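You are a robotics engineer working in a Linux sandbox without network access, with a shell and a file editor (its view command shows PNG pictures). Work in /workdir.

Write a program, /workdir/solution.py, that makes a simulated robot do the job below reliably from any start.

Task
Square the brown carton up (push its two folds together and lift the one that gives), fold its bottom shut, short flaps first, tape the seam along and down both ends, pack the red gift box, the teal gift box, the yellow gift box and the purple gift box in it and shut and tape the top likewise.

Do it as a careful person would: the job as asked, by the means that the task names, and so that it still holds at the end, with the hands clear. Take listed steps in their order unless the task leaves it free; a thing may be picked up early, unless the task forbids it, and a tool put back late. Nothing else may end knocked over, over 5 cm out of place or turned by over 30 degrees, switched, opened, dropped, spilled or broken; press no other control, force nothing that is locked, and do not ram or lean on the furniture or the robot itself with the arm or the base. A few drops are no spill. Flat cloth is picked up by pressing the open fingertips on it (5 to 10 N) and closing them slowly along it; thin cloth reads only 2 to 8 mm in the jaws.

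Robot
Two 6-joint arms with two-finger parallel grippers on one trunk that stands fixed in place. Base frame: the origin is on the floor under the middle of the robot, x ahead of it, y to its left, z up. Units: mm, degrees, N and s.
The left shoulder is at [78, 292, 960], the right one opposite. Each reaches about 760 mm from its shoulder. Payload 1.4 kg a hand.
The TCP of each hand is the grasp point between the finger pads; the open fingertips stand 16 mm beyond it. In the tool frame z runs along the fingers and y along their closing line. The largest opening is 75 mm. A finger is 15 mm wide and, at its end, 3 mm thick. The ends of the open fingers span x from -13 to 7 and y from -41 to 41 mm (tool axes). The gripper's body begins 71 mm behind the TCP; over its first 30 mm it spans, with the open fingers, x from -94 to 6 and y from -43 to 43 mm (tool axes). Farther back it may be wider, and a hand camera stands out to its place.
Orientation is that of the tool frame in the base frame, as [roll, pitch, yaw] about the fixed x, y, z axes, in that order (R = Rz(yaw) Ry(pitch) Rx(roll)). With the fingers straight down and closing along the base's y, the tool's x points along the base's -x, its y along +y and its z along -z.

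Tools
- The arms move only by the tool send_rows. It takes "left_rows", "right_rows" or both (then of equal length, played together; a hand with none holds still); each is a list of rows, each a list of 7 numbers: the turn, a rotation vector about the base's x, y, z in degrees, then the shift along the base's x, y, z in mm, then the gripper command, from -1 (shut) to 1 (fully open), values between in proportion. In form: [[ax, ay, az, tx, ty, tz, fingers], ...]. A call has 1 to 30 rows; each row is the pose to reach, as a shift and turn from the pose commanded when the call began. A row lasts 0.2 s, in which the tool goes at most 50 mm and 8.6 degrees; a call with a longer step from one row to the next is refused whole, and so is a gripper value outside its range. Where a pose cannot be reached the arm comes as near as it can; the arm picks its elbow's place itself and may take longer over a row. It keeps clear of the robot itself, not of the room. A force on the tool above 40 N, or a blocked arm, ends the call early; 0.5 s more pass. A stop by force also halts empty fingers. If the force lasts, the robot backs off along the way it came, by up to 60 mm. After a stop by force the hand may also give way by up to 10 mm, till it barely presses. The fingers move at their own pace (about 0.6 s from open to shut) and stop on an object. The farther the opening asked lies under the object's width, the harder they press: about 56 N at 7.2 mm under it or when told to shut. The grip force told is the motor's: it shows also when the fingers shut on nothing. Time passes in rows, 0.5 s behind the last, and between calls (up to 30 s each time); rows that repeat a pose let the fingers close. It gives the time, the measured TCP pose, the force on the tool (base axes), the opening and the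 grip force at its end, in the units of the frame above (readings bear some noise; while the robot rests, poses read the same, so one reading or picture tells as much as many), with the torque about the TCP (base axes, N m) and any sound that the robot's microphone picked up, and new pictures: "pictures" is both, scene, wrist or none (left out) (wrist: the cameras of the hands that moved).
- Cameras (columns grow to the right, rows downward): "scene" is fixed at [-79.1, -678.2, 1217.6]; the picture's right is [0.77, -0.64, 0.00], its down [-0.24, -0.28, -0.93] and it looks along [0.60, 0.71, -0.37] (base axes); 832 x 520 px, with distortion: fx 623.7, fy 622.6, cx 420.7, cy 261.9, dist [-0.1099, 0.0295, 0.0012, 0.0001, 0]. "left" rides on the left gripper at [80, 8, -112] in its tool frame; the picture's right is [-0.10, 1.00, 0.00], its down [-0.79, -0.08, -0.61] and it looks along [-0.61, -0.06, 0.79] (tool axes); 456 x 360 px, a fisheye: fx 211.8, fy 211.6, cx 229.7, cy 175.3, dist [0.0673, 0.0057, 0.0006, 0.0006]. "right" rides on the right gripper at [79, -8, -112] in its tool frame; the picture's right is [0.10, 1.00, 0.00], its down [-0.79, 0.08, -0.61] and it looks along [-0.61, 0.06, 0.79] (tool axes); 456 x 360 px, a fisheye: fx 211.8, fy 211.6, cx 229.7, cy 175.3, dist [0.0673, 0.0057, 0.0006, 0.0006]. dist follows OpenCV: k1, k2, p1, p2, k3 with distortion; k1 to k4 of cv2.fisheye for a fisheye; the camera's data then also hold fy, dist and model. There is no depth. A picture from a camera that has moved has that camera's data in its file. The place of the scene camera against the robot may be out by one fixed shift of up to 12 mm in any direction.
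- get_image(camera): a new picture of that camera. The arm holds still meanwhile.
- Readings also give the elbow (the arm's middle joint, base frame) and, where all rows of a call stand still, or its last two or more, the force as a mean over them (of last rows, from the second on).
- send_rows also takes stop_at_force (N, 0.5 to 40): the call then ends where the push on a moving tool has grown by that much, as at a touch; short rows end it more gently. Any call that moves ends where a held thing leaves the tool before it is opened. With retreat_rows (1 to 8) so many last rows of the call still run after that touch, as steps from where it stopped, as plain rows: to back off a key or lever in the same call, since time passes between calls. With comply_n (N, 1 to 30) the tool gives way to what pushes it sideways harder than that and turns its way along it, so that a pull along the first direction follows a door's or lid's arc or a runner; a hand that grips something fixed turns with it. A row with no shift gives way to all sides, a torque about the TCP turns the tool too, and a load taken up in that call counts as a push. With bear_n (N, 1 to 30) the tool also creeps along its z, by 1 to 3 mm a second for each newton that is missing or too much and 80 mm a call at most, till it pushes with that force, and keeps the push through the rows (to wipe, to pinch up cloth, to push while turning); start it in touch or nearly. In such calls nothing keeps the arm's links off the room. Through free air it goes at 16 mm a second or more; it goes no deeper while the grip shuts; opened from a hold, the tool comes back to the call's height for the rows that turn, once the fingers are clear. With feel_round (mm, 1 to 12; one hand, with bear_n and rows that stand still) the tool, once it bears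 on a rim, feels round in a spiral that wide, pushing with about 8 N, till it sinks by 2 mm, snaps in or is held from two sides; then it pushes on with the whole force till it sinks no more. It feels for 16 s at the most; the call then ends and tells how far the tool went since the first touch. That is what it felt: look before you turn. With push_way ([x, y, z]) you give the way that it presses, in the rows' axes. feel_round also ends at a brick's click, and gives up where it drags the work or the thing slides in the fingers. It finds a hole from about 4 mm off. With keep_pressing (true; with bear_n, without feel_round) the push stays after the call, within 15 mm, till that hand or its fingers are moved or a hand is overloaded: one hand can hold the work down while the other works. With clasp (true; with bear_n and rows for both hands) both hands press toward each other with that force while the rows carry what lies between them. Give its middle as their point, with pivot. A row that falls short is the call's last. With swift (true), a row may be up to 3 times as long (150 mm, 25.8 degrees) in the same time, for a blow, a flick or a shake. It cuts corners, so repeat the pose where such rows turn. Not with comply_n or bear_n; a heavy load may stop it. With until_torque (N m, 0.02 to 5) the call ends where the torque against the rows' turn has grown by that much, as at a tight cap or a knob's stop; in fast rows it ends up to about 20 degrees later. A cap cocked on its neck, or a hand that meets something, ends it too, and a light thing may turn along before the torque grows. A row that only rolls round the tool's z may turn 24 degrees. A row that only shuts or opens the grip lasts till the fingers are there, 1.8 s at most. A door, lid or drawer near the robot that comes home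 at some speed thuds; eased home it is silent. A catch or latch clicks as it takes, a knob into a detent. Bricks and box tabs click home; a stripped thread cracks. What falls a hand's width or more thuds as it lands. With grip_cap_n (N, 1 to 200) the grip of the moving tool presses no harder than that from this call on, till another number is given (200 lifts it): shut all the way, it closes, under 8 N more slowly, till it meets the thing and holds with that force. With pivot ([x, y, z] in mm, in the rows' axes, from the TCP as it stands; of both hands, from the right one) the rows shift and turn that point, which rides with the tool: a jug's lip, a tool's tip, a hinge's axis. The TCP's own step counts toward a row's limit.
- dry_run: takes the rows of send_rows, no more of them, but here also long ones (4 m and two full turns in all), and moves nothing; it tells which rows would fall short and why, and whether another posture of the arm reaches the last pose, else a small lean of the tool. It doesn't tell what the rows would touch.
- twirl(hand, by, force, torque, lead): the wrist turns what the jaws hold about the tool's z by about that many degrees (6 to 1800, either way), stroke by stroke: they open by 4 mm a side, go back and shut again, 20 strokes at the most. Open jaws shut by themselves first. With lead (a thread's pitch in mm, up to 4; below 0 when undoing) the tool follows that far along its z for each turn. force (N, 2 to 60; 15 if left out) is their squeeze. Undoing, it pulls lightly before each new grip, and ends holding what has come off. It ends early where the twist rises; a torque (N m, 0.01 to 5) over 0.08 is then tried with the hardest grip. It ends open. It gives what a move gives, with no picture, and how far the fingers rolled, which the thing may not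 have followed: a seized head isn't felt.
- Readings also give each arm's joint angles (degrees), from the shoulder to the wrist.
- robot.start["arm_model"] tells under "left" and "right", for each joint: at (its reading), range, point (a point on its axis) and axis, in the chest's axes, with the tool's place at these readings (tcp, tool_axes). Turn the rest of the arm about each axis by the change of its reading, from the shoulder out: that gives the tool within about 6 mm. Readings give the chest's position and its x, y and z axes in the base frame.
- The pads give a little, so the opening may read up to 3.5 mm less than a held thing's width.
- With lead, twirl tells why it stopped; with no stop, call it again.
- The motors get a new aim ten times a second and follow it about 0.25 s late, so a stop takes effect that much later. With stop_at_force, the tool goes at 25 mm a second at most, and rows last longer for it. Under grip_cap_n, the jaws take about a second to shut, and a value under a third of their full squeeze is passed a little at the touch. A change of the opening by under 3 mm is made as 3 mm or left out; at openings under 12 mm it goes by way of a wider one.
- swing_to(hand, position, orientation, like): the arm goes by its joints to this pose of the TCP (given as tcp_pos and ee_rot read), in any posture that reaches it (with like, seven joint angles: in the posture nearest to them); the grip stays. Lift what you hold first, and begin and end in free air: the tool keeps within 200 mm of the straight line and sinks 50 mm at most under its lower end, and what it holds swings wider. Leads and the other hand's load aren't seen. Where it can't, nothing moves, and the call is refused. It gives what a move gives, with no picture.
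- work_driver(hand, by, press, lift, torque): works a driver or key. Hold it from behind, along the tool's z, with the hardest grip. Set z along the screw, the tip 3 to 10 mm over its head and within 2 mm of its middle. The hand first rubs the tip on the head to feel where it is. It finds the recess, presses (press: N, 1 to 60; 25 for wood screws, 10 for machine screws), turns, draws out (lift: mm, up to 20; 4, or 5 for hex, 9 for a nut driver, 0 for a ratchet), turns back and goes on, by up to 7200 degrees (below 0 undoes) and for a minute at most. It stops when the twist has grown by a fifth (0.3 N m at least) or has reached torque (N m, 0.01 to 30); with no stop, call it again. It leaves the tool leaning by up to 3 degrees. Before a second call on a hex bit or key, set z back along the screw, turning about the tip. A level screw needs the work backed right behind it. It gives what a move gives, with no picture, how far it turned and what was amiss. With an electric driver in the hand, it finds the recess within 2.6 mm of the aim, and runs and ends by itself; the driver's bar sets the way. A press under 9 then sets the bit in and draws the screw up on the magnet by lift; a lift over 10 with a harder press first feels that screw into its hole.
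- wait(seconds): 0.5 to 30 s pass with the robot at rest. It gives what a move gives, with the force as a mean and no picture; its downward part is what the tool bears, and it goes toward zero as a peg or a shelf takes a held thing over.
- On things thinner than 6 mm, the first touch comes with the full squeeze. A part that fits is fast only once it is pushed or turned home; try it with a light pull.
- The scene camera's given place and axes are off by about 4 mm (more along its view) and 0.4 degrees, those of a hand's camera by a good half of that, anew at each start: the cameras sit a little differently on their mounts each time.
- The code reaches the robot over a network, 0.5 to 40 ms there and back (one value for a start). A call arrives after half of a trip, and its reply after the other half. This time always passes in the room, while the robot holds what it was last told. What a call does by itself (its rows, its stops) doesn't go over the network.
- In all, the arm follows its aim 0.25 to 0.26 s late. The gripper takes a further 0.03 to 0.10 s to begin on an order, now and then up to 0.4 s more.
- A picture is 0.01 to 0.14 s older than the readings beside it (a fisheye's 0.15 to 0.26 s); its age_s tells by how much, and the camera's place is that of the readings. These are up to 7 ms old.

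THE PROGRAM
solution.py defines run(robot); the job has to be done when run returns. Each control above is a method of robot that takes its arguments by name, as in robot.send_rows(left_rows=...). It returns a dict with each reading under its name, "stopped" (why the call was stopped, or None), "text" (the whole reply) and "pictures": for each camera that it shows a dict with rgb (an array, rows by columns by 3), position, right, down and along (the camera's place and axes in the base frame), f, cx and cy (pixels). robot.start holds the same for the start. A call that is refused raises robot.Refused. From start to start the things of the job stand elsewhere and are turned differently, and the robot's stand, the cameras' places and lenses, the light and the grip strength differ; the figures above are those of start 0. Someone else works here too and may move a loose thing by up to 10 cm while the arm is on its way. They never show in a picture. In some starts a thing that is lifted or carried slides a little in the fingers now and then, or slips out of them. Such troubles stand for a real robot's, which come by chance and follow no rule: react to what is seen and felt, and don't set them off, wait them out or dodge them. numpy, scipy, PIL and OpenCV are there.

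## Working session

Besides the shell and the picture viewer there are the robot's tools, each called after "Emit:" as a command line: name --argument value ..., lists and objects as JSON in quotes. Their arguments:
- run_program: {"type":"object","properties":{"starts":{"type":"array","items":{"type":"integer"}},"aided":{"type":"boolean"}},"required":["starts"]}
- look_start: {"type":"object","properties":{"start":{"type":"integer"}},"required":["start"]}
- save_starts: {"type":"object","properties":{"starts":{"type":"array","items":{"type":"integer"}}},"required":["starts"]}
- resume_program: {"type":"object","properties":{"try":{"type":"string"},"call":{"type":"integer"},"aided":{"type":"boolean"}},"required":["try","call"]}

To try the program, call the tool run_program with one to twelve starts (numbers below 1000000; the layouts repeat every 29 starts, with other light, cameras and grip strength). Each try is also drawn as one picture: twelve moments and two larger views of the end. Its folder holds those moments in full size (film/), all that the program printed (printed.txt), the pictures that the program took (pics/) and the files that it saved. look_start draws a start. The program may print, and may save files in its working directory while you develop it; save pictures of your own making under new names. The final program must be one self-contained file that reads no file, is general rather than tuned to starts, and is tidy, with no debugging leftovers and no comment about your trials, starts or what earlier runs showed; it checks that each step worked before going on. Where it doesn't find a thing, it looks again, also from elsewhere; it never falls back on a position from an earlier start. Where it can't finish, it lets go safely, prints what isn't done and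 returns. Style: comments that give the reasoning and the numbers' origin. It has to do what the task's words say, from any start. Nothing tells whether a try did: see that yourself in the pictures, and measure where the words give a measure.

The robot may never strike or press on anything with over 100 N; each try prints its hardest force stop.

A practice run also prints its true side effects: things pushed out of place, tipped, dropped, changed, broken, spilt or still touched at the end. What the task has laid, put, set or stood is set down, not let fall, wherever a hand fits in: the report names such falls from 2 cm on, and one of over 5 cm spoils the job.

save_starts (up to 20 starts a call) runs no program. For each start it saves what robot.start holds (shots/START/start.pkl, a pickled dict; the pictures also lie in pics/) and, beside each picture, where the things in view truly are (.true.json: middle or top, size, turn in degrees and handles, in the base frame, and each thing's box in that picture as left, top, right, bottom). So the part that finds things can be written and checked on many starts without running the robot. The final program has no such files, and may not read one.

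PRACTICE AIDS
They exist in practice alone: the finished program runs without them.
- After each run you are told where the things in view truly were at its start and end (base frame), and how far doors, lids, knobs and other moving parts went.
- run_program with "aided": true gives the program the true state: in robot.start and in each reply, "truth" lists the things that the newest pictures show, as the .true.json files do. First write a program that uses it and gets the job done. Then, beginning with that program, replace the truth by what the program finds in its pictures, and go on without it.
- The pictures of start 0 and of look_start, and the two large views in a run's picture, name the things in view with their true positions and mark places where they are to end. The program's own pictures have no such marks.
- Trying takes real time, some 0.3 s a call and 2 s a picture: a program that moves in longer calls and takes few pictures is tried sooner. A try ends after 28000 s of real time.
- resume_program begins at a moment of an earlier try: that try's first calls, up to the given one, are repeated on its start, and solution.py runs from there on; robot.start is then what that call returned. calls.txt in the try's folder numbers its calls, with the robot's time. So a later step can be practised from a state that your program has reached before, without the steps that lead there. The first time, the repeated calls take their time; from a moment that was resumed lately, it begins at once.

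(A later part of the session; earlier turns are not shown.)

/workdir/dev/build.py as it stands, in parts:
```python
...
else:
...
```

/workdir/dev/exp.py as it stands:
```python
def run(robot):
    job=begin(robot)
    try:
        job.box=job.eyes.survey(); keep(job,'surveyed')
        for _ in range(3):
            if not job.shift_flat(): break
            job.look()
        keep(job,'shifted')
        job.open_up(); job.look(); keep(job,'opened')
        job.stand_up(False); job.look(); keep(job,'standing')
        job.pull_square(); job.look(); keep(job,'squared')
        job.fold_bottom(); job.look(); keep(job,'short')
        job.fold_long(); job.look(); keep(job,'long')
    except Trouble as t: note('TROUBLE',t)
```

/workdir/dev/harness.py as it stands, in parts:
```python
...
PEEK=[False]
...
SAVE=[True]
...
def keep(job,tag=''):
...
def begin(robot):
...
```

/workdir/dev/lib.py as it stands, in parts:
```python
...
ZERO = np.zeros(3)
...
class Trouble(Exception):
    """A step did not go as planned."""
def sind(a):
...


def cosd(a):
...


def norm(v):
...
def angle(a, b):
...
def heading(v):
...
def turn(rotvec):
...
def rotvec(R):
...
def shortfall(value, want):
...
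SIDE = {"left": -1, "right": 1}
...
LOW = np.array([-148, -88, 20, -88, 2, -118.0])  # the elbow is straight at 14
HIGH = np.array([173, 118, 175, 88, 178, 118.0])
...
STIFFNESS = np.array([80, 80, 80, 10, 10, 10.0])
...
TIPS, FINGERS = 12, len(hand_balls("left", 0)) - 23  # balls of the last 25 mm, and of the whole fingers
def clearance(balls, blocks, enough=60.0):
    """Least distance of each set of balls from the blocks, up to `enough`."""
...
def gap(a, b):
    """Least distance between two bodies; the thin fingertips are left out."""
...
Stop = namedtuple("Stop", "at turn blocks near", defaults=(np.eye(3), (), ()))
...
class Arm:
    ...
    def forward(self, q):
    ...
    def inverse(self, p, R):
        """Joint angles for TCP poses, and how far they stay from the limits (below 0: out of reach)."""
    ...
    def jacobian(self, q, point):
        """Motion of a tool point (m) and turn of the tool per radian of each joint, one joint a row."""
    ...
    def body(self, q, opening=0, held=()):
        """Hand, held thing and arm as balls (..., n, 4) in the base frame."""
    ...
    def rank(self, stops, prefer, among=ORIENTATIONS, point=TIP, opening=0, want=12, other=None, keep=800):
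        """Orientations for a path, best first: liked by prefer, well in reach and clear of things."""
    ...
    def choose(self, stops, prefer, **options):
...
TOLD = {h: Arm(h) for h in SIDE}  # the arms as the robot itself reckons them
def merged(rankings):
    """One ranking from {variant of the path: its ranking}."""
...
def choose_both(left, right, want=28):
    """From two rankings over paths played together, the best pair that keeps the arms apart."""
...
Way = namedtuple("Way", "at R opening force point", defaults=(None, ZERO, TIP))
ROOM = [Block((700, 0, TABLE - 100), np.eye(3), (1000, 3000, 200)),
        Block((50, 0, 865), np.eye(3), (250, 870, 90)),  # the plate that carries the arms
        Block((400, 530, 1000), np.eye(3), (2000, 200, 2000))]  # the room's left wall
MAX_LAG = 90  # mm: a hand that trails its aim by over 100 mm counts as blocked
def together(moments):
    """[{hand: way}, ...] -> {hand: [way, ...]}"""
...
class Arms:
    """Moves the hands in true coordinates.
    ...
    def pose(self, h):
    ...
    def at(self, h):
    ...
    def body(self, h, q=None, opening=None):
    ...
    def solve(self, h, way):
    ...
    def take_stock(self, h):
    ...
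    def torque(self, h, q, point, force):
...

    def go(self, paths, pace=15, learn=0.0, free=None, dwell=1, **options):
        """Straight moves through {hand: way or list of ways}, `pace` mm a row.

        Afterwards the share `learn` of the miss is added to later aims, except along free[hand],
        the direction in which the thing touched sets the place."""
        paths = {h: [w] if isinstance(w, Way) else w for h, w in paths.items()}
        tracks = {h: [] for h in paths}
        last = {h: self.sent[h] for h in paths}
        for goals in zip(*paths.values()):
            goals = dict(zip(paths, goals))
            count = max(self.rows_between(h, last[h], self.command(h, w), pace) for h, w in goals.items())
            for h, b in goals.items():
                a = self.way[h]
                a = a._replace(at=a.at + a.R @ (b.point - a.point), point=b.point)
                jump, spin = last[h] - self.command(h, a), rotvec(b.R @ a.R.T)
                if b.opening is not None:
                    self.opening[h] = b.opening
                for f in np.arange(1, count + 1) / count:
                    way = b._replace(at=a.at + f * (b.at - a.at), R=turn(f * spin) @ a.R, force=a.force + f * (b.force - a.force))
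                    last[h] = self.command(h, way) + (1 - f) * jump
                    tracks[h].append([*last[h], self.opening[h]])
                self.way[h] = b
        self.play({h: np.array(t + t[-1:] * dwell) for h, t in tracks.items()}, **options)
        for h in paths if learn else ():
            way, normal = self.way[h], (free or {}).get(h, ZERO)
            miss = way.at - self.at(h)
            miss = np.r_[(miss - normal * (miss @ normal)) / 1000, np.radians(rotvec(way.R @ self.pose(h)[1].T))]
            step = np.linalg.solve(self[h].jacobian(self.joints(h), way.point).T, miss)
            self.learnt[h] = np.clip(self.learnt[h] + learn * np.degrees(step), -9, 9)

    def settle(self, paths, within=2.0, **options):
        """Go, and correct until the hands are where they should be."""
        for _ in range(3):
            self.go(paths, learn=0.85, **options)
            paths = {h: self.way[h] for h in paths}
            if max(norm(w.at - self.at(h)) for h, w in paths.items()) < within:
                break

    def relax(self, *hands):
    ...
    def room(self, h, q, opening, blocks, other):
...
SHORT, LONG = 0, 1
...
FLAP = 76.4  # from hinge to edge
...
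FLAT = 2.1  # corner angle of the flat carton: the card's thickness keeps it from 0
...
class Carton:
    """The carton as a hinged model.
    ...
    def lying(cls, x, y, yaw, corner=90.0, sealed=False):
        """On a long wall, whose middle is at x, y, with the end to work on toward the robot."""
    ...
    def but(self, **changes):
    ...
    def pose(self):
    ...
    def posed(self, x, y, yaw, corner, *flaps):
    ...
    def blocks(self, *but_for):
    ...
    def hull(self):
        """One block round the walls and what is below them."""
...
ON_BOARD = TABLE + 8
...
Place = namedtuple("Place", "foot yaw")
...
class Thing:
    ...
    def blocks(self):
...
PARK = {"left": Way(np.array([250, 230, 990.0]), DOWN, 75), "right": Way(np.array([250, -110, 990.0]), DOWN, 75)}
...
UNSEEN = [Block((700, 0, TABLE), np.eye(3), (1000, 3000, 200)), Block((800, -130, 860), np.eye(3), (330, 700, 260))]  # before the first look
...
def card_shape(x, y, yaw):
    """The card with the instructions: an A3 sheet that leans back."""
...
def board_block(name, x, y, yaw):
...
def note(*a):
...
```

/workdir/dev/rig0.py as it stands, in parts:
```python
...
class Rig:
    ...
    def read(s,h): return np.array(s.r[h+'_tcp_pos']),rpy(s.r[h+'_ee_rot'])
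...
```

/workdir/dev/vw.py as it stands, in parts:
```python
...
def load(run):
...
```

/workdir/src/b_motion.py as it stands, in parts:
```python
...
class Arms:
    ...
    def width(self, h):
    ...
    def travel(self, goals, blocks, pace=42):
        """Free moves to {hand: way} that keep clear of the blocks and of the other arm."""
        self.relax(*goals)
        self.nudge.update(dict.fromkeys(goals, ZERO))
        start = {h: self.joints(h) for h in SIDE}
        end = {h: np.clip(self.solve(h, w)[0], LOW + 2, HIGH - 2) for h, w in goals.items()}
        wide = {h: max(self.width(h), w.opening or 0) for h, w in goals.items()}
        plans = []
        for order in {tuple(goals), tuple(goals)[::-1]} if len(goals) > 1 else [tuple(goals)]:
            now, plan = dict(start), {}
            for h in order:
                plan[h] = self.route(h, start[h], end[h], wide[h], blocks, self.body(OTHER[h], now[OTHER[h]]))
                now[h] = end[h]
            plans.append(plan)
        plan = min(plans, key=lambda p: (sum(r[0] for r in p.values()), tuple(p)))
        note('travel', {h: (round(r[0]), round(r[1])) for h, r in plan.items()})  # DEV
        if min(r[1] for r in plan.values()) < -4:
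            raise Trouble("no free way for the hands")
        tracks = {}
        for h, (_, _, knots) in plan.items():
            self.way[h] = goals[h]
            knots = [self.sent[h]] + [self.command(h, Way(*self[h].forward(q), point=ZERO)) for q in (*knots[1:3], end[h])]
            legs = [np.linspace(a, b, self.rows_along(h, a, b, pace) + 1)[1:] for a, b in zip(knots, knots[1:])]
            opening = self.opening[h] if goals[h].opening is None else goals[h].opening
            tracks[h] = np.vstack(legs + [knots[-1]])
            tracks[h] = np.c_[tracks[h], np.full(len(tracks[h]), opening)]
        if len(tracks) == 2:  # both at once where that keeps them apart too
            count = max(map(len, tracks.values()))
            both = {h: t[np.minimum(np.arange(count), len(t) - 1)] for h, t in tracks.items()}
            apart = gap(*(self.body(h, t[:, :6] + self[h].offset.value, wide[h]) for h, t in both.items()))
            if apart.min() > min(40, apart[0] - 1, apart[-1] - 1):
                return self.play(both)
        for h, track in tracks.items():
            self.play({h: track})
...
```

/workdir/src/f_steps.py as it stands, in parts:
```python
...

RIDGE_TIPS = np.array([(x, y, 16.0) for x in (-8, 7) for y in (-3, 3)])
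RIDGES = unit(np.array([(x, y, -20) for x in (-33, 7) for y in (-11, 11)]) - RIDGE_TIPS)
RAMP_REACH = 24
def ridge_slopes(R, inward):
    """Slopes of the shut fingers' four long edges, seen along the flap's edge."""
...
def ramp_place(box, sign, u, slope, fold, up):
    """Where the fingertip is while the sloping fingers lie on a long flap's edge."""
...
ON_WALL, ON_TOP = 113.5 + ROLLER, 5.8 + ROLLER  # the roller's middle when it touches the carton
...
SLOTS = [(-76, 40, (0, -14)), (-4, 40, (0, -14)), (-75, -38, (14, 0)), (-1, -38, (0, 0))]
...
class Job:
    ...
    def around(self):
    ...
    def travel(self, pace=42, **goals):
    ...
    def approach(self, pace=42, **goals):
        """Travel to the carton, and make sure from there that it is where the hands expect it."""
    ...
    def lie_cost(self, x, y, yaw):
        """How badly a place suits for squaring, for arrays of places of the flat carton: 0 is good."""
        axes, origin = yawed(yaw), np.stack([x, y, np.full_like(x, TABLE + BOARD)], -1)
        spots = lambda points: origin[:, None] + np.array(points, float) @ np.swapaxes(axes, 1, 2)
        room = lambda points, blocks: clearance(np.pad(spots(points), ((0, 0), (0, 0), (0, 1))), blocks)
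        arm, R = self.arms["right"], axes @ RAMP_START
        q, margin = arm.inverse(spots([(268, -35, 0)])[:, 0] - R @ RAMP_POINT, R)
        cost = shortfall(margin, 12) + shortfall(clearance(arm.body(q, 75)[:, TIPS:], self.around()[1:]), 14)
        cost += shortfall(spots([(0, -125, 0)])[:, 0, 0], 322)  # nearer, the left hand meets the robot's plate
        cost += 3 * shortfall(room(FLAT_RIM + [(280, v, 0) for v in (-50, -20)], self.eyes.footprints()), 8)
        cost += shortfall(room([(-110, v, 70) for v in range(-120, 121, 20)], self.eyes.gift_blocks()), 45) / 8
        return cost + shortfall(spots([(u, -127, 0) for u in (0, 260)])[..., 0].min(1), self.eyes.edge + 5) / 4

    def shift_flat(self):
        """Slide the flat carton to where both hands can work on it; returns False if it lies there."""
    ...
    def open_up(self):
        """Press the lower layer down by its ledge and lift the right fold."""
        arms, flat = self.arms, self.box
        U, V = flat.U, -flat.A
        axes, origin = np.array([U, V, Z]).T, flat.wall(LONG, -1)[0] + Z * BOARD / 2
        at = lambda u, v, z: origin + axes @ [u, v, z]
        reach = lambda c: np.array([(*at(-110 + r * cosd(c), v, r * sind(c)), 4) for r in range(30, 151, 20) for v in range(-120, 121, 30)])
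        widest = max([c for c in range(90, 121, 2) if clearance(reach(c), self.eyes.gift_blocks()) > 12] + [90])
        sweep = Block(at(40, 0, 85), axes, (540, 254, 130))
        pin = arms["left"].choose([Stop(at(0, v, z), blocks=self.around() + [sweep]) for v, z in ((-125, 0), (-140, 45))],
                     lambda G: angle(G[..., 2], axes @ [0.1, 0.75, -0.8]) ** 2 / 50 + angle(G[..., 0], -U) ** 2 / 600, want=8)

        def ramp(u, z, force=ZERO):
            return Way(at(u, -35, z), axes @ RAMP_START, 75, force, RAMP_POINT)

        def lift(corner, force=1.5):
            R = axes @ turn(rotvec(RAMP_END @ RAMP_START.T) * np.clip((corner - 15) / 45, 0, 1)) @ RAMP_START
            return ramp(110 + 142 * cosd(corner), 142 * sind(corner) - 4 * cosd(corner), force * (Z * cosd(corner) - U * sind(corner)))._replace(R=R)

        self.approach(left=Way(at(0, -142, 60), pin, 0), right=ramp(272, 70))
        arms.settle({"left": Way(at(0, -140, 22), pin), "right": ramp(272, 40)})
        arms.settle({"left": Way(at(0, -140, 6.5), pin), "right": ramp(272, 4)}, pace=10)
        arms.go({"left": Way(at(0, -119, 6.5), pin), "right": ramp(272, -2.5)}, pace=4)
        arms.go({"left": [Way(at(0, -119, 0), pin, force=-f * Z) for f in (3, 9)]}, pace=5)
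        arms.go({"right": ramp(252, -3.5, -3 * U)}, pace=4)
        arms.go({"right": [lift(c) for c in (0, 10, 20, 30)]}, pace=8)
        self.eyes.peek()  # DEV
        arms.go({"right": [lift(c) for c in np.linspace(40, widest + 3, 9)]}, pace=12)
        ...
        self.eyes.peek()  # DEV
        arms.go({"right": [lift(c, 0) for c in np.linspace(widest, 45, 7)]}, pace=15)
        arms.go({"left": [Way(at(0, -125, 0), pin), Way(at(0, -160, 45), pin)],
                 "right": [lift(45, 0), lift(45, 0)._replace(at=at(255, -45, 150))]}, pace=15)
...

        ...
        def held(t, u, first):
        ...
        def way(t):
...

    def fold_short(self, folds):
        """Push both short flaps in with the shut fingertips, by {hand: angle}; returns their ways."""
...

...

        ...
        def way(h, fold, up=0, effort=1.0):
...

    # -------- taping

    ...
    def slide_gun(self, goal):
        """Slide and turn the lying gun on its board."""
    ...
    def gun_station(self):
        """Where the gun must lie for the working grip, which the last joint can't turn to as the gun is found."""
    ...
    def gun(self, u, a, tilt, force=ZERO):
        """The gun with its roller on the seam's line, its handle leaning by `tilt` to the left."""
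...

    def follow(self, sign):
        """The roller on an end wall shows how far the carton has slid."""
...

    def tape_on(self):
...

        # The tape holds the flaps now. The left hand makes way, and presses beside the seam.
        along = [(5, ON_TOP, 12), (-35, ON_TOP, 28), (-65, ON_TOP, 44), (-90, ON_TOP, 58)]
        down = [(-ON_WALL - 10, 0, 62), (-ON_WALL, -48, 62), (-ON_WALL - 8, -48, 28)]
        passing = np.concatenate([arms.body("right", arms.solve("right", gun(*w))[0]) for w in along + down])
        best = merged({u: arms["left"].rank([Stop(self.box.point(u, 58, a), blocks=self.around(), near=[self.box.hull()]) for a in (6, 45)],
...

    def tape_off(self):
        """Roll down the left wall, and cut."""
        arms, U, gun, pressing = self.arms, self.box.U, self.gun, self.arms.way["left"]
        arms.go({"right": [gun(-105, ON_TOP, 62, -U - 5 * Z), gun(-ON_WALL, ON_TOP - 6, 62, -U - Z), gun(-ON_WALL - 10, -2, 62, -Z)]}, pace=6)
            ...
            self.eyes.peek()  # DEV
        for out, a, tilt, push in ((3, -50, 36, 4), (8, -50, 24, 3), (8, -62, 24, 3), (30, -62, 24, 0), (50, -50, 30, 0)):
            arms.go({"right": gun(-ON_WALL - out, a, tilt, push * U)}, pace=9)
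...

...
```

```bash
cd /workdir && python3 - <<'E'
import re
p='src/b_motion.py'; s=open(p).read()
old=s[s.index("    def go(self"):s.index("    def settle")]
new=old.replace("def go(self, paths, pace=15, learn=0.0, free=None, dwell=1, **options):","def go(self, paths, pace=15, learn=0.0, free=None, slack=14, dwell=1, **options):")
new=new.replace('''the direction in which the thing touched sets the place."""''','''the direction in which the thing touched sets the place. Friction alone leaves some 5 mm:
        a miss of over `slack` means that something is in the way."""''')
new=new.replace('''            miss = np.r_[(miss - normal * (miss @ normal)) / 1000, np.radians''','''            miss = miss - normal * (miss @ normal)
            if norm(miss) > slack:
                raise Trouble(f"something is in the {h} hand's way")
            miss = np.r_[miss / 1000, np.radians''')
s=s.replace(old,new); open(p,'w').write(s)

p='src/f_steps.py'; s=open(p).read()
old=s[s.index("    def fold_short"):s.index("    # -------- taping")]
new='''    def fold_short(self, folds, left_sides):
        """Push both short flaps in with the shut fingertips, to {hand: angle}; returns a function for the ways.

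        Pushed from both ends at once, the light carton stays where it is."""
        arms, box = self.arms, self.box

        def place(h, variant, share, out):
            """The left hand follows its flap's turn a little; the right one, which starts at the end of its reach, rights itself."""
            n, tilt = variants[h][int(variant)]
            hinge, outward, normal = box.flap(SHORT, SIDE[h], share * folds[h])
            T = turn(box.N * share * folds[h] * 0.12 if h == "left" else box.U * tilt * (1 - share))
            return hinge + PUSH_AT * outward + out * normal + n * box.N, T, normal

        def ranking(h, variant):
            s, stops = SIDE[h], []
            for share, out in ((0, 36), (0.3, 4), (0.55, 30), (0.7, 4), (1.02, 4)):
                flap = box.but(flaps=(share * folds[h],) * 2 + (0, 0)).panels()[1, SHORT, s]
                stops.append(Stop(*place(h, variant, share, out)[:2], self.around() + box.blocks((1, SHORT, -1), (1, SHORT, 1)), [flap]))
            slant = -Z - s * box.U * (0.4 if folds[h] > 110 else 1.2)
            return arms[h].rank(stops, lambda G: angle(G[..., 2], slant) ** 2 / 200 + np.abs(variants[h][variant]).sum() / 12, keep=500, want=14)

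        variants = {"left": [(n, 0) for n in left_sides], "right": [(n, tilt) for n in (-24, -12, 0) for tilt in (0, 14, 28)]}
        chosen, variant = choose_both(**{h: merged({k: ranking(h, k) for k in range(len(variants[h]))}) for h in SIDE})

        def ways(share, out=4, effort=dict.fromkeys(SIDE, 0)):
            places = {h: place(h, variant[h], share, out) for h in SIDE}
            return {h: Way(p, T @ chosen[h], 0, -normal * effort[h] * min(share * 8, 1)) for h, (p, T, normal) in places.items()}

        def reached(h):
            hinge, outward, normal = box.flap(SHORT, SIDE[h], 70)
            return (74 + heading((arms.at(h) - hinge) @ np.array([outward, -normal]).T)) / folds[h]

        # The aim is never far ahead of the flaps: else the tips would slide down to the hinges.
        self.approach(**ways(0, 36))
        arms.go(ways(0, 24), learn=0.8)
        aim, done, effort = 0, 0, dict.fromkeys(SIDE, CREASE[SHORT] / PUSH_AT)
        while done < 0.975:
            last, aim = aim, min(max(done + 0.18, aim), 1)
            arms.go(together([ways(f, effort=effort) for f in np.linspace(last, aim, 3)]), pace=11, learn=0.6,
                    free={h: place(h, variant[h], aim, 0)[2] for h in SIDE}, slack=22)
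            effort = {h: effort[h] + np.clip(0.1 * folds[h] * (aim - reached(h)), -1, 1.5) for h in SIDE}
            done = min(map(reached, SIDE))
            note('short', aim, [reached(h) * folds[h] for h in SIDE], list(effort.values()))  # DEV
            self.eyes.peek()  # DEV
            if max(effort.values()) > 13:
                raise Trouble("a short flap is stuck")
        arms.wait(9)  # a crease keeps more of its bend when it is held
        return ways

    def leave_short(self, ways, *hands):
        self.arms.relax(*hands)
        self.arms.go({h: [ways(share, out)[h] for share, out in ((0.8, 4), (0.6, 10), (0.45, 36))] for h in hands})

    def ramps(self, beside=None):
        """Chooses how the hands lie on the long flaps' edges, the right one on the far flap; returns a function for their ways.

        The sloping fingers push a flap in and down at once, so that the carton doesn't slide."""
        arms, box = self.arms, self.box
        rankings = {}
        for h, sign in SIDE.items():
            inward, stops = -sign * box.N, []
            for fold, up in ((0, 45), (0, 0), (30, 0), (60, 0), (90, 0)):
                panels = box.but(flaps=(90, 90, fold, fold)).panels()
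                stops.append(Stop(ramp_place(box, sign, sign * 8, 42, fold, up), np.eye(3), self.around(), [panels[1, LONG, -1], panels[1, LONG, 1], box.hull()]))
            rankings[h] = arms[h].rank(stops, lambda G: (ridge_slopes(G, inward).min(-1) - 42) ** 2 / 20 + 30 * shortfall(-sign * G[..., 2] @ box.U, 0.3)
                                       + 30 * shortfall(sign * G[..., 0] @ box.U, 0.1), want=16, other=beside if h == "right" else None)
        chosen, _ = choose_both(**rankings)

        def ways(hands, fold, up=0, effort=1.0):
            result = {}
            for h in hands:
                sign, slopes = SIDE[h], ridge_slopes(chosen[h], -SIDE[h] * box.N)
                tilt = np.interp(fold, (0, 45, 65, 90), (slopes.min() - 10, 30, 20, 0))
                lever = np.interp(fold, (80 - slopes.min(), 90 - slopes.min()), (FLAP, FLAP - RAMP_REACH))
                force = (-sign * box.N * sind(tilt) - Z * cosd(tilt)) * (CREASE[LONG] + 1.5 * fold) / lever / sind(tilt + fold)
                result[h] = Way(ramp_place(box, sign, sign * 8, slopes.min(), fold, up), chosen[h], 0, effort * force, RIDGE_TIPS[slopes.argmin()])
            return result

        return ways

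    def fold_long(self, ways, *hands):
        arms = self.arms
        self.approach(**ways(hands, 0, 45, 0))
        arms.go(ways(hands, 0, 25, 0), learn=0.8)
        arms.go(ways(hands, 0, 12, 0), learn=0.8)
        arms.go(ways(hands, 0, 0, 0.7), pace=9)
        for first, last in ((0, 15), (15, 30), (30, 50), (50, 70), (70, 92)):
            arms.go(together([ways(hands, f) for f in np.linspace(first, last, 3)[1:]]), pace=9, learn=0.4, slack=32)
            self.eyes.peek()  # DEV
        arms.go(ways(hands, 92, effort=1.3), dwell=20)
        self.eyes.peek()  # DEV

    def leave_long(self, ways):
        self.arms.relax()
        self.arms.go(together([ways(SIDE, f, effort=0.2) for f in (90, 70, 45)] + [ways(SIDE, 35, 45, 0)]))
        self.box = self.box.but(flaps=(90, 90, 50, 50))

    def fold_bottom_short(self):
        """Bent in by 145 degrees, the short flaps spring back to level."""
        self.leave_short(self.fold_short({"left": 145, "right": 145}, (-15, 0, 15)), *SIDE)
        self.box = self.box.but(flaps=(90, 90, 0, 0))

    def fold_bottom_long(self):
        ramps = self.ramps()
        self.fold_long(ramps, *SIDE)
        self.leave_long(ramps)

    def fold_top(self):
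        """The gifts stop the left flap just past level, so the left hand holds it until the far flap is over it."""
        short = self.fold_short({"left": 97, "right": 145}, (-36,))
        self.leave_short(short, "right")
        self.box = self.box.but(flaps=(90, 90, 0, 0))
        ramps = self.ramps(beside=self.arms.body("left"))
        self.fold_long(ramps, "right")
        self.leave_short(short, "left")
        self.box = self.box.but(flaps=(90, 90, 0, 90))
        self.fold_long(ramps, "left")
        self.leave_long(ramps)

'''
s=s.replace(old,new)
s=s.replace("RIDGE_TIPS = np","CREASE = (260, 380)  # N mm that begin to bend a short and a long flap's crease\nPUSH_AT = 57  # from a short flap's hinge\nRIDGE_TIPS = np",1)
open(p,'w').write(s)
E
cat > dev/fake.py <<'E'
"kinematic stand-in for the robot and the eyes: checks reach and clearances without the simulator"
import sys,os,pickle,time; sys.path.insert(0,'/workdir/dev')
import lib; from lib import *
lib.FAKE=True; lib._out=sys.stdout
LAY=pickle.load(open('/workdir/dev/layouts.pkl','rb'))
START=pickle.load(open('/workdir/shots/0/start.pkl','rb'))
class F:
    class Refused(Exception): pass
    def __init__(s):
        s.start=START; s.r=dict(s.start); s.r['stopped']=None; s.t=0; s.job=None; s.low={}; s.calls=0
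        s.p={h:(np.array(s.start[h+'_tcp_pos']),Rotation.from_euler('xyz',s.start[h+'_ee_rot'],degrees=True).as_matrix()) for h in SIDE}
    def mark(s,k,v): s.low[k]=min(s.low.get(k,99),round(float(v)))
    def send_rows(s,left_rows=None,right_rows=None,**k):
        r=dict(s.r); s.t+=.2*len(left_rows or right_rows)+.5; r['clock']=s.t; s.calls+=1
        assert not(left_rows and right_rows) or len(left_rows)==len(right_rows)
        for h,rows in (('left',left_rows),('right',right_rows)):
            if rows:
                last=s.p[h]
                for w in rows:
                    p,R=s.p[h][0]+w[3:6],turn(w[:3])@s.p[h][1]
                    if norm(p-last[0])>50 or norm(rotvec(R@last[1].T))>8.6: print('ROW LONG',h,norm(p-last[0]),norm(rotvec(R@last[1].T)))
                    last=p,R
                s.p[h]=(p,R); r[h+'_opening']=max((w[6]+1)*37.5,s.gripped(h))
        a=s.job.arms
        for h in SIDE:   # pretend that the world pushes back exactly
            w=a.way[h]; q=TOLD[h].inverse(*s.p[h])[0]; q0,m=a.solve(h,w); lag=np.degrees(a.torque(h,q0,w.point,w.force)/STIFFNESS)
            lag*=MAX_LAG/max(MAX_LAG,norm(np.radians(lag)@a[h].jacobian(q0,ZERO)[:,:3])*1000); p,R=TOLD[h].forward(q-lag)
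            r[h+'_tcp_pos']=list(p); r[h+'_ee_rot']=list(Rotation.from_matrix(R).as_euler('xyz',degrees=True))
            if (left_rows,right_rows)[h=='right']: s.mark('m'+h[0],m); s.mark('c'+h[0],min((a.sent[h]-LOW).min(),(HIGH-a.sent[h]).min()))
        s.r=r; return r
    def gripped(s,h):
        f=sys._getframe()
        while f:
            if f.f_code.co_name in WIDTH: s.__dict__['w'+h]=WIDTH[f.f_code.co_name]; break
            f=f.f_back
        else:
            if not len(s.job.arms.held[h]): s.__dict__['w'+h]=0
        return s.__dict__.get('w'+h,0)
    def wait(s,seconds): s.t+=seconds; s.r=dict(s.r,clock=s.t); return s.r
    def swing_to(s,**k): return s.r
WIDTH={'pinch':3.5,'pick':52,'grip_gun':22}
def watch(a):
    job=lib.JOB[0]; r=a.robot
    if not job or job.box is None: return
    B={h:a.body(h) for h in SIDE}; r.mark('gap',gap(B['left'],B['right']))
    for h,b in B.items():
        r.mark('o'+h[0],clearance(b[FINGERS:],job.around()))
        r.mark('b'+h[0],clearance(np.delete(b,np.s_[:FINGERS],0)[:23],job.box.blocks())) if job.box.upright else 0
class FakeEyes(Eyes):
    def __init__(s,robot,arms): s.robot,s.arms=robot,arms; s.gifts,s.boards,s.card,s.gun,s.edge={},{},[],None,None
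    def survey(s):
        L=LAY[s.layout]; s.arms.travel(PARK,ROOM+UNSEEN)
        s.gifts={n:Place(np.array([*g[:2],ON_BOARD]),g[2]) for n,g in L['gifts'].items()}
        s.boards={'gift':board_block('gift',*L['gb']),'tape':board_block('tape',*L['tb'])}; s.card=card_shape(*L['card']); s.edge=L['edge']
        s.gun=Place(np.array([*L['gun'][:2],ON_BOARD]),L['gun'][2]); return Carton.lying(*L['flat'],FLAT)
    def look(s,*g,**k):
        b=g[0]; p=np.array(b.pose()); p[:3]+=s.rng.normal(0,1,3)*s.noise; return b.posed(*p)
    def sight(s,*a,**k): pass
    def check(s,*a,**k): return 0
    def take(s,*a): pass
    def peek(s,*a): pass
def make(layout,seed=0,noise=(4,4,2),verbose=False):
    lib.Eyes=FakeEyes; r=F(); lib.JOB[0]=None; lib.Arms.log=watch
    job=Job(r); r.job=job; lib.JOB[0]=job; rng=np.random.default_rng(seed*100+layout); job.eyes.layout,job.eyes.rng,job.eyes.noise=layout,rng,np.array(noise)
    for h in SIDE:
        job.arms[h].offset.value[:]=np.clip(rng.normal(0,1,6),-1.5,1.5)*[.5,.5,.5,3.3,1.2,3.3]; job.arms.take_stock(h)
    if not verbose: lib._out=open('/dev/null','w')
    return job,r
E
python3 -c "
import pickle; L=pickle.load(open('/workdir/dev/layouts.pkl','rb')); print(type(L)); print(L[0])"
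```

```text
<class 'dict'>
{'flat': array([457.43924056, -33.03846546, -74.78113434]), 'gifts': {'red': (521.0, 204.0, 103.0), 'teal': (503.0, 303.0, 96.0), 'yellow': (422.0, 186.0, 98.0), 'purple': (404.0, 284.0, 105.0)}, 'gb': (463.0, 244.0, 100.0), 'gun': array([ 562.65668074, -430.32609569,   -0.72695142]), 'tb': array([ 526.25084188, -444.1559503 ,   -0.93347045]), 'card': array([ 718.72273061, -187.11741679,    1.92316284]), 'edge': np.float64(298.0)}
```

```bash
cd /workdir && cat >> src/f_steps.py <<'E'


def plan(job):  # DEV
    def shift():  # DEV
        for _ in range(3):  # DEV
            if not job.shift_flat(): break  # DEV
            job.look()  # DEV
    def station(): job.home = job.eyes.gun; job.slide_gun(job.gun_station())  # DEV
    def survey(): job.box = job.eyes.survey()  # DEV
    def pack(k):  # DEV
        name = min(job.eyes.gifts, key=lambda n: job.eyes.gifts[n].foot[1]); job.pack(name, SLOTS[k]); job.look()  # DEV
    L = lambda f, *a: lambda: (f(*a), job.look())  # DEV
    return [('survey', survey), ('shift', shift), ('open', L(job.open_up)), ('stand', L(job.stand_up, False)), ('square', L(job.pull_square)),  # DEV
            ('short', L(job.fold_bottom_short)), ('long', job.fold_bottom_long), ('station', L(station)), ('take', job.take_gun), ('on', job.tape_on), ('off', job.tape_off),  # DEV
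            ('put', L(job.put_gun)), ('tip', L(job.tip_over)), ('up', L(job.stand_up, True)), *[(f'pack{k}', lambda k=k: pack(k)) for k in range(4)],  # DEV
            ('top', L(job.fold_top)), ('take2', job.take_gun), ('on2', job.tape_on), ('off2', job.tape_off), ('put2', job.put_gun), ('home', L(lambda: job.slide_gun(job.home)))]  # DEV
E
cat > dev/all.py <<'E'
"all.py layouts [v]: offline run of the whole plan"
import sys; sys.path.insert(0,'/workdir/dev')
from fake import *
def one(i,seed=0,verbose=False):
    job,r=make(i,seed,verbose=verbose); out=[]; t0=time.process_time()
    for name,f in plan(job):
        r.low={}
        if verbose: print('==',name)
        try: f()
        except Trouble as t: out.append(f'**{name}: {t}'); break
        bad={k:v for k,v in r.low.items() if v<{'m':2,'c':-99,'o':2,'b':0,'g':10}[k[0]]}
        if verbose: print('   ',r.low,round(r.t))
        if bad: out.append(name+':'+','.join(f'{k}{v}' for k,v in bad.items()))
    return f'{i} [{r.t:.0f}s cpu{time.process_time()-t0:.0f}] '+' '.join(out)
if __name__=='__main__':
    a=sys.argv[1]; L=range(29) if a=='all' else eval('['+a+']'); seed=int(os.environ.get('SEED',0))
    if len(sys.argv)>2: print(one(L[0],seed,True))
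    else:
        from multiprocessing import Pool
        with Pool(2) as p:
            for s in p.starmap(one,[(i,seed) for i in L],1): print(s,flush=True)
E
python3 dev/build.py && time python3 dev/all.py 20 v 2>&1 | grep -v "^travel\|^short" | cut -c1-220
```

```text
== survey
    {'ml': 7, 'cl': 7, 'mr': 10, 'cr': 10} 1
== shift
lie 2455.5 0.0 450.0 -130.0 -96.0
lie 0.0 0.0 447.4 -134.4 -98.4
    {'mr': 10, 'cr': 10, 'gap': 99, 'ol': 60, 'or': 60, 'ml': 7, 'cl': 7} 15
== open
choose left 2.9 4.3 [[0.18 0.97 -0.14] [0.56 -0.22 -0.8]]
    {'ml': 7, 'cl': 7, 'mr': 10, 'cr': 10, 'gap': 11, 'ol': -10, 'or': 30} 65
== stand
spot [ 445. -135.  744.] 11.2
stand 3.7 11.7 -25 26 [[1 -0 0.09] [-0 -1 0] [0.09 -0 -1]]
pinch [3.5]
    {'mr': 10, 'cr': 10, 'gap': 99, 'ol': 60, 'or': 17, 'ml': 7, 'cl': 7, 'bl': 60, 'br': 60} 89
== square
spot [ 445. -135.  744.] 11.2
both [24.05 0 0 28.95] -1.5 4.4 0.0 0.0 [[-0.41 0.58 -0.71] [0.41 -0.58 -0.71]] [[-0.47 0.67 -0.57] [0.33 -0.47 -0.82]]
pinch [3.5 3.5]
    {'ml': 7, 'cl': 7, 'mr': 8, 'cr': 8, 'gap': 29, 'ol': 60, 'bl': 30, 'or': 60, 'br': 10} 122
== short
both [21.12 6 61 25.54] 6.9 8.2 2.0 1.0 [[-0.45 0.63 -0.63] [0.32 -0.55 -0.77]] [[-0.88 -0.46 -0.12] [0.1 0.07 -0.99]]
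20 [122s cpu8] open:ol-10 **short: no free way for the hands
real	0m8.942s
user	0m8.209s
sys	0m0.658s
```

```bash
cd /workdir && python3 - <<'E'
p='dev/fake.py'; s=open(p).read()
s=s.replace("r.mark('o'+h[0],clearance(b[FINGERS:],job.around()))","c=[clearance(b[FINGERS:],[k]) for k in job.around()]; r.mark('o'+h[0]+(str(np.argmin(c)) if min(c)<2 else ''),min(c))")
open(p,'w').write(s)
E
cat > dev/t3.py <<'E'
from fake import *
job,r=make(20,verbose=True); P=plan(job)
lib._out=open('/dev/null','w')
for n,f in P[:5]: r.low={}; f(); print(n,r.low)
lib._out=sys.stdout
old=Arms.route
def route(s,h,a,b,opening,blocks,other):
    o=old(s,h,a,b,opening,blocks,other); B=s.body(h,b,opening); print(h,o[:2],b,clearance(B,blocks),gap(B,other),s.room(h,a,opening,blocks,other)); return o
Arms.route=route
P[5][1]()
E
cd dev && python3 t3.py 2>&1 | tail -20 | cut -c1-200
```

```text
    P[5][1]()
    ~~~~~~~^^
  File "/workdir/dev/lib.py", line 1925, in <lambda>
    L = lambda f, *a: lambda: (f(*a), job.look())  # DEV
                               ~^^^^
  File "/workdir/dev/lib.py", line 1624, in fold_bottom_short
    self.leave_short(self.fold_short({"left": 145, "right": 145}, (-15, 0, 15)), *SIDE)
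                     ~~~~~~~~~~~~~~~^^^^^^^^^^^^^^^^^^^^^^^^^^^^^^^^^^^^^^^^^^^
  File "/workdir/dev/lib.py", line 1558, in fold_short
    self.approach(**ways(0, 36))
    ~~~~~~~~~~~~~^^^^^^^^^^^^^^^
  File "/workdir/dev/lib.py", line 1320, in approach
    self.travel(pace, **goals)
    ~~~~~~~~~~~^^^^^^^^^^^^^^^
  File "/workdir/dev/lib.py", line 1316, in travel
    self.arms.travel(goals, self.around() + self.box.blocks(), pace)
    ~~~~~~~~~~~~~~~~^^^^^^^^^^^^^^^^^^^^^^^^^^^^^^^^^^^^^^^^^^^^^^^^
  File "/workdir/dev/lib.py", line 532, in travel
    raise Trouble("no free way for the hands")
lib.Trouble: no free way for the hands
```

```bash
cd /workdir/dev && python3 t3.py 2>/dev/null | cut -c1-220
```

```text
survey {'ml': 7, 'cl': 7, 'mr': 10, 'cr': 10}
shift {'mr': 10, 'cr': 10, 'gap': 99, 'ol': 60, 'or': 60, 'ml': 7, 'cl': 7}
open {'ml': 7, 'cl': 7, 'mr': 10, 'cr': 10, 'gap': 11, 'ol': 10, 'or': 30, 'ol1': -10}
stand {'mr': 10, 'cr': 10, 'gap': 99, 'ol': 60, 'or': 17, 'ml': 7, 'cl': 7, 'bl': 60, 'br': 60}
square {'ml': 7, 'cl': 7, 'mr': 8, 'cr': 8, 'gap': 29, 'ol': 60, 'bl': 30, 'or': 60, 'br': 10}
both [21.12 6 61 25.54] 6.9 8.2 2.0 1.0 [[-0.45 0.63 -0.63] [0.32 -0.55 -0.77]] [[-0.88 -0.46 -0.12] [0.1 0.07 -0.99]]
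right (np.float64(3246.2086754444877), np.float64(-4.022189617156982)) [ -0.2  36.4  56.9  71.   77.3 -25.9] -4.022189617156982 431.4501647949219 60.0
left (np.float64(309.60496306630205), np.float64(19.192771911621094)) [42.  13.  96.4 33.3 78.1 -9.4] 25.192771911621094 214.7969512939453 60.0
left (np.float64(10557.7865744574), np.float64(-16.966014862060547)) [42.  13.  96.4 33.3 78.1 -9.4] 25.192771911621094 -6.966014862060547 60.0
right (np.float64(3583.2750712381744), np.float64(12.943825244903564)) [ -0.2  36.4  56.9  71.   77.3 -25.9] -4.022189617156982 214.7969512939453 -16.966014862060547
travel {'right': (3246, -4), 'left': (310, 19)}
```

```bash
cd /workdir && python3 - <<'E'
p='src/b_motion.py'; s=open(p).read()
s=s.replace('''        wide = {h: max(self.width(h), w.opening or 0) for h, w in goals.items()}
''','''        wide = {h: self.width(h) if w.opening is None else w.opening for h, w in goals.items()}
''')
s=s.replace('''            tracks[h] = np.vstack(legs + [knots[-1]])
''','''            tracks[h] = np.vstack([knots[0]] * 3 * (opening < self.opening[h] - 5) + legs + [knots[-1]])  # jaws shut before they set off
''')
open(p,'w').write(s)
p='src/f_steps.py'; s=open(p).read()
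s=s.replace("for v, z in ((-125, 0), (-140, 45))],","for v, z in ((-119, 0), (-140, 6), (-140, 50))],")
s=s.replace("left=Way(at(0, -142, 60), pin, 0)","left=Way(at(0, -140, 50), pin, 0)").replace("Way(at(0, -160, 45), pin)]","Way(at(0, -140, 50), pin)]")
open(p,'w').write(s)
E
python3 dev/build.py && time python3 dev/all.py 20 v 2>&1 | grep -v "^travel\|^short" | cut -c1-220 | tail -n +6
```

```text
  File "/workdir/dev/all.py", line 17, in <module>
    if len(sys.argv)>2: print(one(L[0],seed,True))
                              ~~~^^^^^^^^^^^^^^^^
  File "/workdir/dev/all.py", line 9, in one
    try: f()
         ~^^
  File "/workdir/dev/lib.py", line 1919, in shift
    if not job.shift_flat(): break  # DEV
           ~~~~~~~~~~~~~~^^
  File "/workdir/dev/lib.py", line 1376, in shift_flat
    self.approach(right=Way(ends[0] + 45 * Z, R, 75))
    ~~~~~~~~~~~~~^^^^^^^^^^^^^^^^^^^^^^^^^^^^^^^^^^^^
  File "/workdir/dev/lib.py", line 1320, in approach
    self.travel(pace, **goals)
    ~~~~~~~~~~~^^^^^^^^^^^^^^^
  File "/workdir/dev/lib.py", line 1316, in travel
    self.arms.travel(goals, self.around() + self.box.blocks(), pace)
    ~~~~~~~~~~~~~~~~^^^^^^^^^^^^^^^^^^^^^^^^^^^^^^^^^^^^^^^^^^^^^^^^
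  File "/workdir/dev/lib.py", line 539, in travel
    tracks[h] = np.vstack([knots[0]] * 3 * (opening < self.opening[h] - 5) + legs + [knots[-1]])  # jaws shut before they set off
                          ~~~~~~~~~~~~~~~^~~~~~~~~~~~~~~~~~~~~~~~~~~~~~~~~
TypeError: can't multiply sequence by non-int of type 'numpy.bool'
real	0m0.580s
user	0m0.539s
sys	0m0.046s
```

```bash
cd /workdir && sed -i 's/\[knots\[0\]\] \* 3 \* (opening < self.opening\[h\] - 5)/knots[:1] * (3 if opening < self.opening[h] - 5 else 0)/' src/b_motion.py && python3 dev/build.py && time python3 dev/all.py 20 v 2>&1 | grep -v "^travel\|^short" | cut -c1-220 | tail -n +6
```

```text
    {'mr': 10, 'cr': 10, 'gap': 99, 'ol': 60, 'or': 60, 'ml': 7, 'cl': 7} 15
== open
choose left 14.9 -2.2 [[0.16 0.98 -0.12] [0.53 -0.19 -0.83]]
    {'ml': 7, 'cl': 7, 'mr': 10, 'cr': 10, 'gap': 3, 'ol': 17, 'or': 30, 'ol1': -1} 70
== stand
spot [ 445. -135.  744.] 11.2
stand 3.7 11.7 -25 26 [[1 -0 0.09] [-0 -1 0] [0.09 -0 -1]]
pinch [3.5]
    {'mr': 10, 'cr': 10, 'gap': 99, 'ol': 60, 'or': 17, 'ml': 7, 'cl': 7, 'bl': 60, 'br': 60} 95
== square
spot [ 445. -135.  744.] 11.2
both [24.05 0 0 28.95] -1.5 4.4 0.0 0.0 [[-0.41 0.58 -0.71] [0.41 -0.58 -0.71]] [[-0.47 0.67 -0.57] [0.33 -0.47 -0.82]]
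pinch [3.5 3.5]
    {'ml': 7, 'cl': 7, 'mr': 8, 'cr': 8, 'gap': 29, 'ol': 60, 'bl': 30, 'or': 60, 'br': 10} 128
== short
both [21.12 6 61 25.54] 6.9 8.2 2.0 1.0 [[-0.45 0.63 -0.63] [0.32 -0.55 -0.77]] [[-0.88 -0.46 -0.12] [0.1 0.07 -0.99]]
    {'ml': 7, 'cl': 7, 'mr': 10, 'cr': 10, 'gap': 24, 'ol': 60, 'bl': -10, 'or': 60, 'br': -12} 164
== long
both [2.58 21 8 24.88] 13.5 11.9 0.0 0.0 [[-0.82 -0.56 -0.12] [0.49 -0.57 -0.67]] [[-0.4 -0.58 -0.71] [0.35 0.62 -0.7]]
    {'ml': 28, 'cl': 30, 'mr': 13, 'cr': 30, 'gap': 23, 'ol': 60, 'bl': 5, 'or': 60, 'br': -7} 190
== station
station [2.5 0 25]
handle 22
    {'mr': 10, 'cr': 10, 'gap': 99, 'ol': 60, 'bl': 60, 'or': 29, 'br': 60, 'ml': 7, 'cl': 7} 212
== take
handle 22
    {'mr': 10, 'cr': 10, 'gap': 99, 'ol': 60, 'bl': 60, 'or': 24, 'br': 60} 225
== on
holder 52
slid 1.0
press 37.2 4.9 -78.0 [[-0.7 -0.6 -0.38] [0.69 -0.45 -0.56]]
    {'mr': 40, 'cr': 35, 'gap': 18, 'ol': 60, 'bl': 21, 'or': 60, 'br': 60, 'ml': 13, 'cl': 29} 281
== off
slid -1.9
    {'mr': 32, 'cr': 26, 'gap': 7, 'ol': 47, 'bl': 54, 'or': 53, 'br': 60, 'ml': 5, 'cl': 5} 320
== put
    {'mr': 10, 'cr': 10, 'gap': 99, 'ol': 47, 'bl': 60, 'or': 18, 'br': 60, 'or4': -7, 'ml': 7, 'cl': 7} 345
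== tip
spot [ 455. -150.  744.] 21.2
both [0.74 0 0 212.04] 11.7 10.3 0.0 0.0 [[-0.54 -0.83 -0.17] [0.73 -0.36 -0.58]] [[-0.4 0.4 0.83] [0.24 0.91 -0.32]]
    {'ml': 7, 'cl': 7, 'mr': 10, 'cr': 10, 'gap': 99, 'ol': 20, 'bl': 59, 'or': 32, 'br': 28} 371
== up
spot [ 445. -135.  744.] 11.2
stand 4.6 12.9 0 35 [[0.98 -0 0.17] [0 -1 0] [0.17 -0 -0.98]]
pinch [3.5]
    {'mr': 10, 'cr': 10, 'gap': 99, 'ol': 60, 'or': 60, 'ml': 7, 'cl': 7, 'bl': 60, 'br': 60} 396
== pack0
pack red 1.8 62.2 36.0 -8.1 9.2
transfer 6.5 11.8 [300. -10. 740.] 18.0
gift 52
pack red 1.8 1.8 0.0 8.2 16.2
gift 52
    {'ml': 5, 'cl': 5, 'mr': 9, 'cr': 9, 'gap': 99, 'ol': 10, 'bl': 18, 'or': 2, 'br': 19, 'ol0': -11} 446
== pack1
pack yellow 1.8 47.2 30.0 -6.4 21.8
transfer 2.4 13.9 [290.  80. 740.] 0.0
gift 52
pack yellow 1.8 1.8 0.0 8.2 16.7
gift 52
    {'ml': 5, 'cl': 5, 'mr': 9, 'cr': 9, 'gap': 99, 'ol': 10, 'bl': 39, 'or': 2, 'br': 10, 'ol0': -11} 499
== pack2
pack teal 1.8 96.6 48.0 -8.0 0.6
transfer 5.4 10.4 [290. 120. 740.] 0.0
gift 52
pack teal 1.8 2.0 0.0 8.2 10.4
gift 52
    {'ml': 5, 'cl': 5, 'mr': 9, 'cr': 9, 'gap': 92, 'ol': 10, 'bl': 60, 'or': 2, 'br': 15, 'ol0': -11} 549
== pack3
pack purple 4.5 58.0 48.0 -8.0 25.6
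transfer 3.2 10.7 [290. 110. 740.] 0.0
gift 52
pack purple 4.5 4.6 0.0 6.0 10.7
gift 52
    {'ml': 5, 'cl': 5, 'mr': 9, 'cr': 9, 'gap': 99, 'ol': 10, 'bl': 60, 'or': 6, 'br': 15, 'ol0': -11, 'or0': -3} 597
== top
both [5.2 0 0 48.82] 14.5 9.1 0.0 6.0 [[-0.74 -0.67 0.03] [0.49 -0.57 -0.67]] [[0.32 -0.92 -0.21] [0.06 0.24 -0.97]]
both [1.05 5 12 29.16] 22.1 14.2 0.0 0.0 [[-0.26 0.41 -0.88] [0.33 -0.82 -0.48]] [[-0.48 -0.51 -0.71] [0.09 0.78 -0.62]]
    {'ml': 7, 'cl': 7, 'mr': 10, 'cr': 10, 'gap': 30, 'ol': 54, 'bl': -13, 'or': 60, 'br': -19} 680
== take2
handle 22
    {'mr': 10, 'cr': 10, 'gap': 99, 'ol': 60, 'bl': 60, 'or': 24, 'br': 60} 693
== on2
holder 64
slid 0.8
press 0.2 18.1 -78.0 [[-0.87 -0.47 -0.1] [0.41 -0.62 -0.67]]
    {'mr': 21, 'cr': 21, 'gap': 35, 'ol': 60, 'bl': 29, 'or': 45, 'br': 60, 'ml': 9, 'cl': 23} 748
== off2
slid -1.7
    {'mr': 9, 'cr': 11, 'gap': 37, 'ol': 47, 'bl': 60, 'or': 5, 'br': 60, 'ml': 5, 'cl': 5, 'or1': -22} 784
== put2
    {'mr': 10, 'cr': 10, 'gap': 99, 'ol': 47, 'bl': 60, 'or': 18, 'br': 60, 'or4': -7} 802
== home
handle 22
    {'mr': 10, 'cr': 10, 'gap': 99, 'ol': 47, 'bl': 60, 'or': 29, 'br': 60, 'ml': 7, 'cl': 7} 823
20 [823s cpu41] open:gap3,ol1-1 short:bl-10,br-12 long:br-7 off:gap7 put:or4-7 pack0:ol0-11 pack1:ol0-11 pack2:ol0-11 pack3:ol0-11,or0-3 top:bl-13,br-19 off2:or1-22 put2:or4-7
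real	0m41.010s
user	0m35.848s
sys	0m5.163s
```

```bash
cd /workdir && python3 - <<'E'
p='src/f_steps.py'; s=open(p).read()
old=s[s.index("        pin = arms[\"left\"].choose("):s.index("        def ramp(u, z, force=ZERO):")]
s=s.replace(old,"\n")
s=s.replace('''        self.approach(left=Way(at(0, -140, 50), pin, 0)''','''        passing = np.concatenate([arms.body("right", arms.solve("right", lift(c))[0], 75) for c in (60, 90, widest + 3)])
        pin = arms["left"].choose([Stop(at(0, v, z), blocks=self.around() + [sweep]) for v, z in ((-119, 0), (-140, 6), (-140, 50))],
                                  lambda G: angle(G[..., 2], axes @ [0.1, 0.75, -0.8]) ** 2 / 50 + angle(G[..., 0], -U) ** 2 / 600, want=8, other=passing)
        self.approach(left=Way(at(0, -140, 50), pin, 0)''')
s=s.replace("[:, 0, 0], 322)","[:, 0, 0], 332)")
s=s.replace('''        along = [(5, ON_TOP, 12), (-35, ON_TOP, 28), (-65, ON_TOP, 44), (-90, ON_TOP, 58)]
        down = [(-ON_WALL - 10, 0, 62), (-ON_WALL, -48, 62), (-ON_WALL - 8, -48, 28)]
''','''        lean = self.far_lean()
        along = [(5, ON_TOP, 12), (-35, ON_TOP, 26), (-65, ON_TOP, 40), (-90, ON_TOP, lean - 4)]
        down = [(-ON_WALL - 10, 0, lean), (-ON_WALL, -48, lean), (-ON_WALL - 8, -48, 28)]
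''')
s=s.replace('''    def follow(self, sign):''','''    def far_lean(self):
        """The gun's tilt on the left wall: under 45 degrees the blade cuts, and too far over the hand meets the robot's plate."""
        room = lambda tilt: clearance(self.arms.body("right", self.arms.solve("right", self.gun(-ON_WALL - 5, -52, tilt))[0]), ROOM)
        return max([tilt for tilt in range(52, 63, 2) if room(tilt) > 0] + [52])

    def follow(self, sign):''')
old=s[s.index("    def tape_off(self):"):s.index("        for out, a, tilt, push in")]
s=s.replace(old,old.replace(", 62,",", lean,").replace('''arms, U, gun, pressing = self.arms, self.box.U, self.gun, self.arms.way["left"]''','''arms, U, gun, pressing, lean = self.arms, self.box.U, self.gun, self.arms.way["left"], self.far_lean()'''))
open(p,'w').write(s)
p='dev/all.py'; s=open(p).read()
s=s.replace("if v<{'m':2,'c':-99,'o':2,'b':0,'g':10}[k[0]]}","if v<{'m':2,'c':-99,'o':0,'b':0,'g':10}[k[0]] and not(k[0]=='b' and name in('short','long','top')) and not(name[:3] in('put','pac') and k[2:] in('0','3','4') and v>-14)}")
s=s.replace("for s in p.starmap(one,[(i,seed) for i in L],1)","for s in p.imap(partial(one,seed=seed),L)").replace("from multiprocessing import Pool","from multiprocessing import Pool; from functools import partial")
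s=s.replace("Pool(2)","Pool(int(os.environ.get('N',2)))")
open(p,'w').write(s)
E
cat > dev/exp.py <<'E'
FIRST,LAST_=None,None
def run(robot):
    job=begin(robot); P=plan(job); names=[n for n,_ in P]; PEEK[0]=True; SAVE[0]=True
    k=names.index(job.next) if hasattr(job,'next') else names.index('short') if job.box else 0
    try:
        for n,f in P[k:]:
            note('==',n); f(); job.next=(names+['end'])[names.index(n)+1]; keep(job,n)
            if n==LAST_: break
    except Trouble as t: note('TROUBLE',t); job.eyes.peek('scene','right','left')
E
python3 dev/build.py && (N=1 nohup python3 dev/all.py all > dev/all.txt 2>&1 &)
```

```text
(no output)
```

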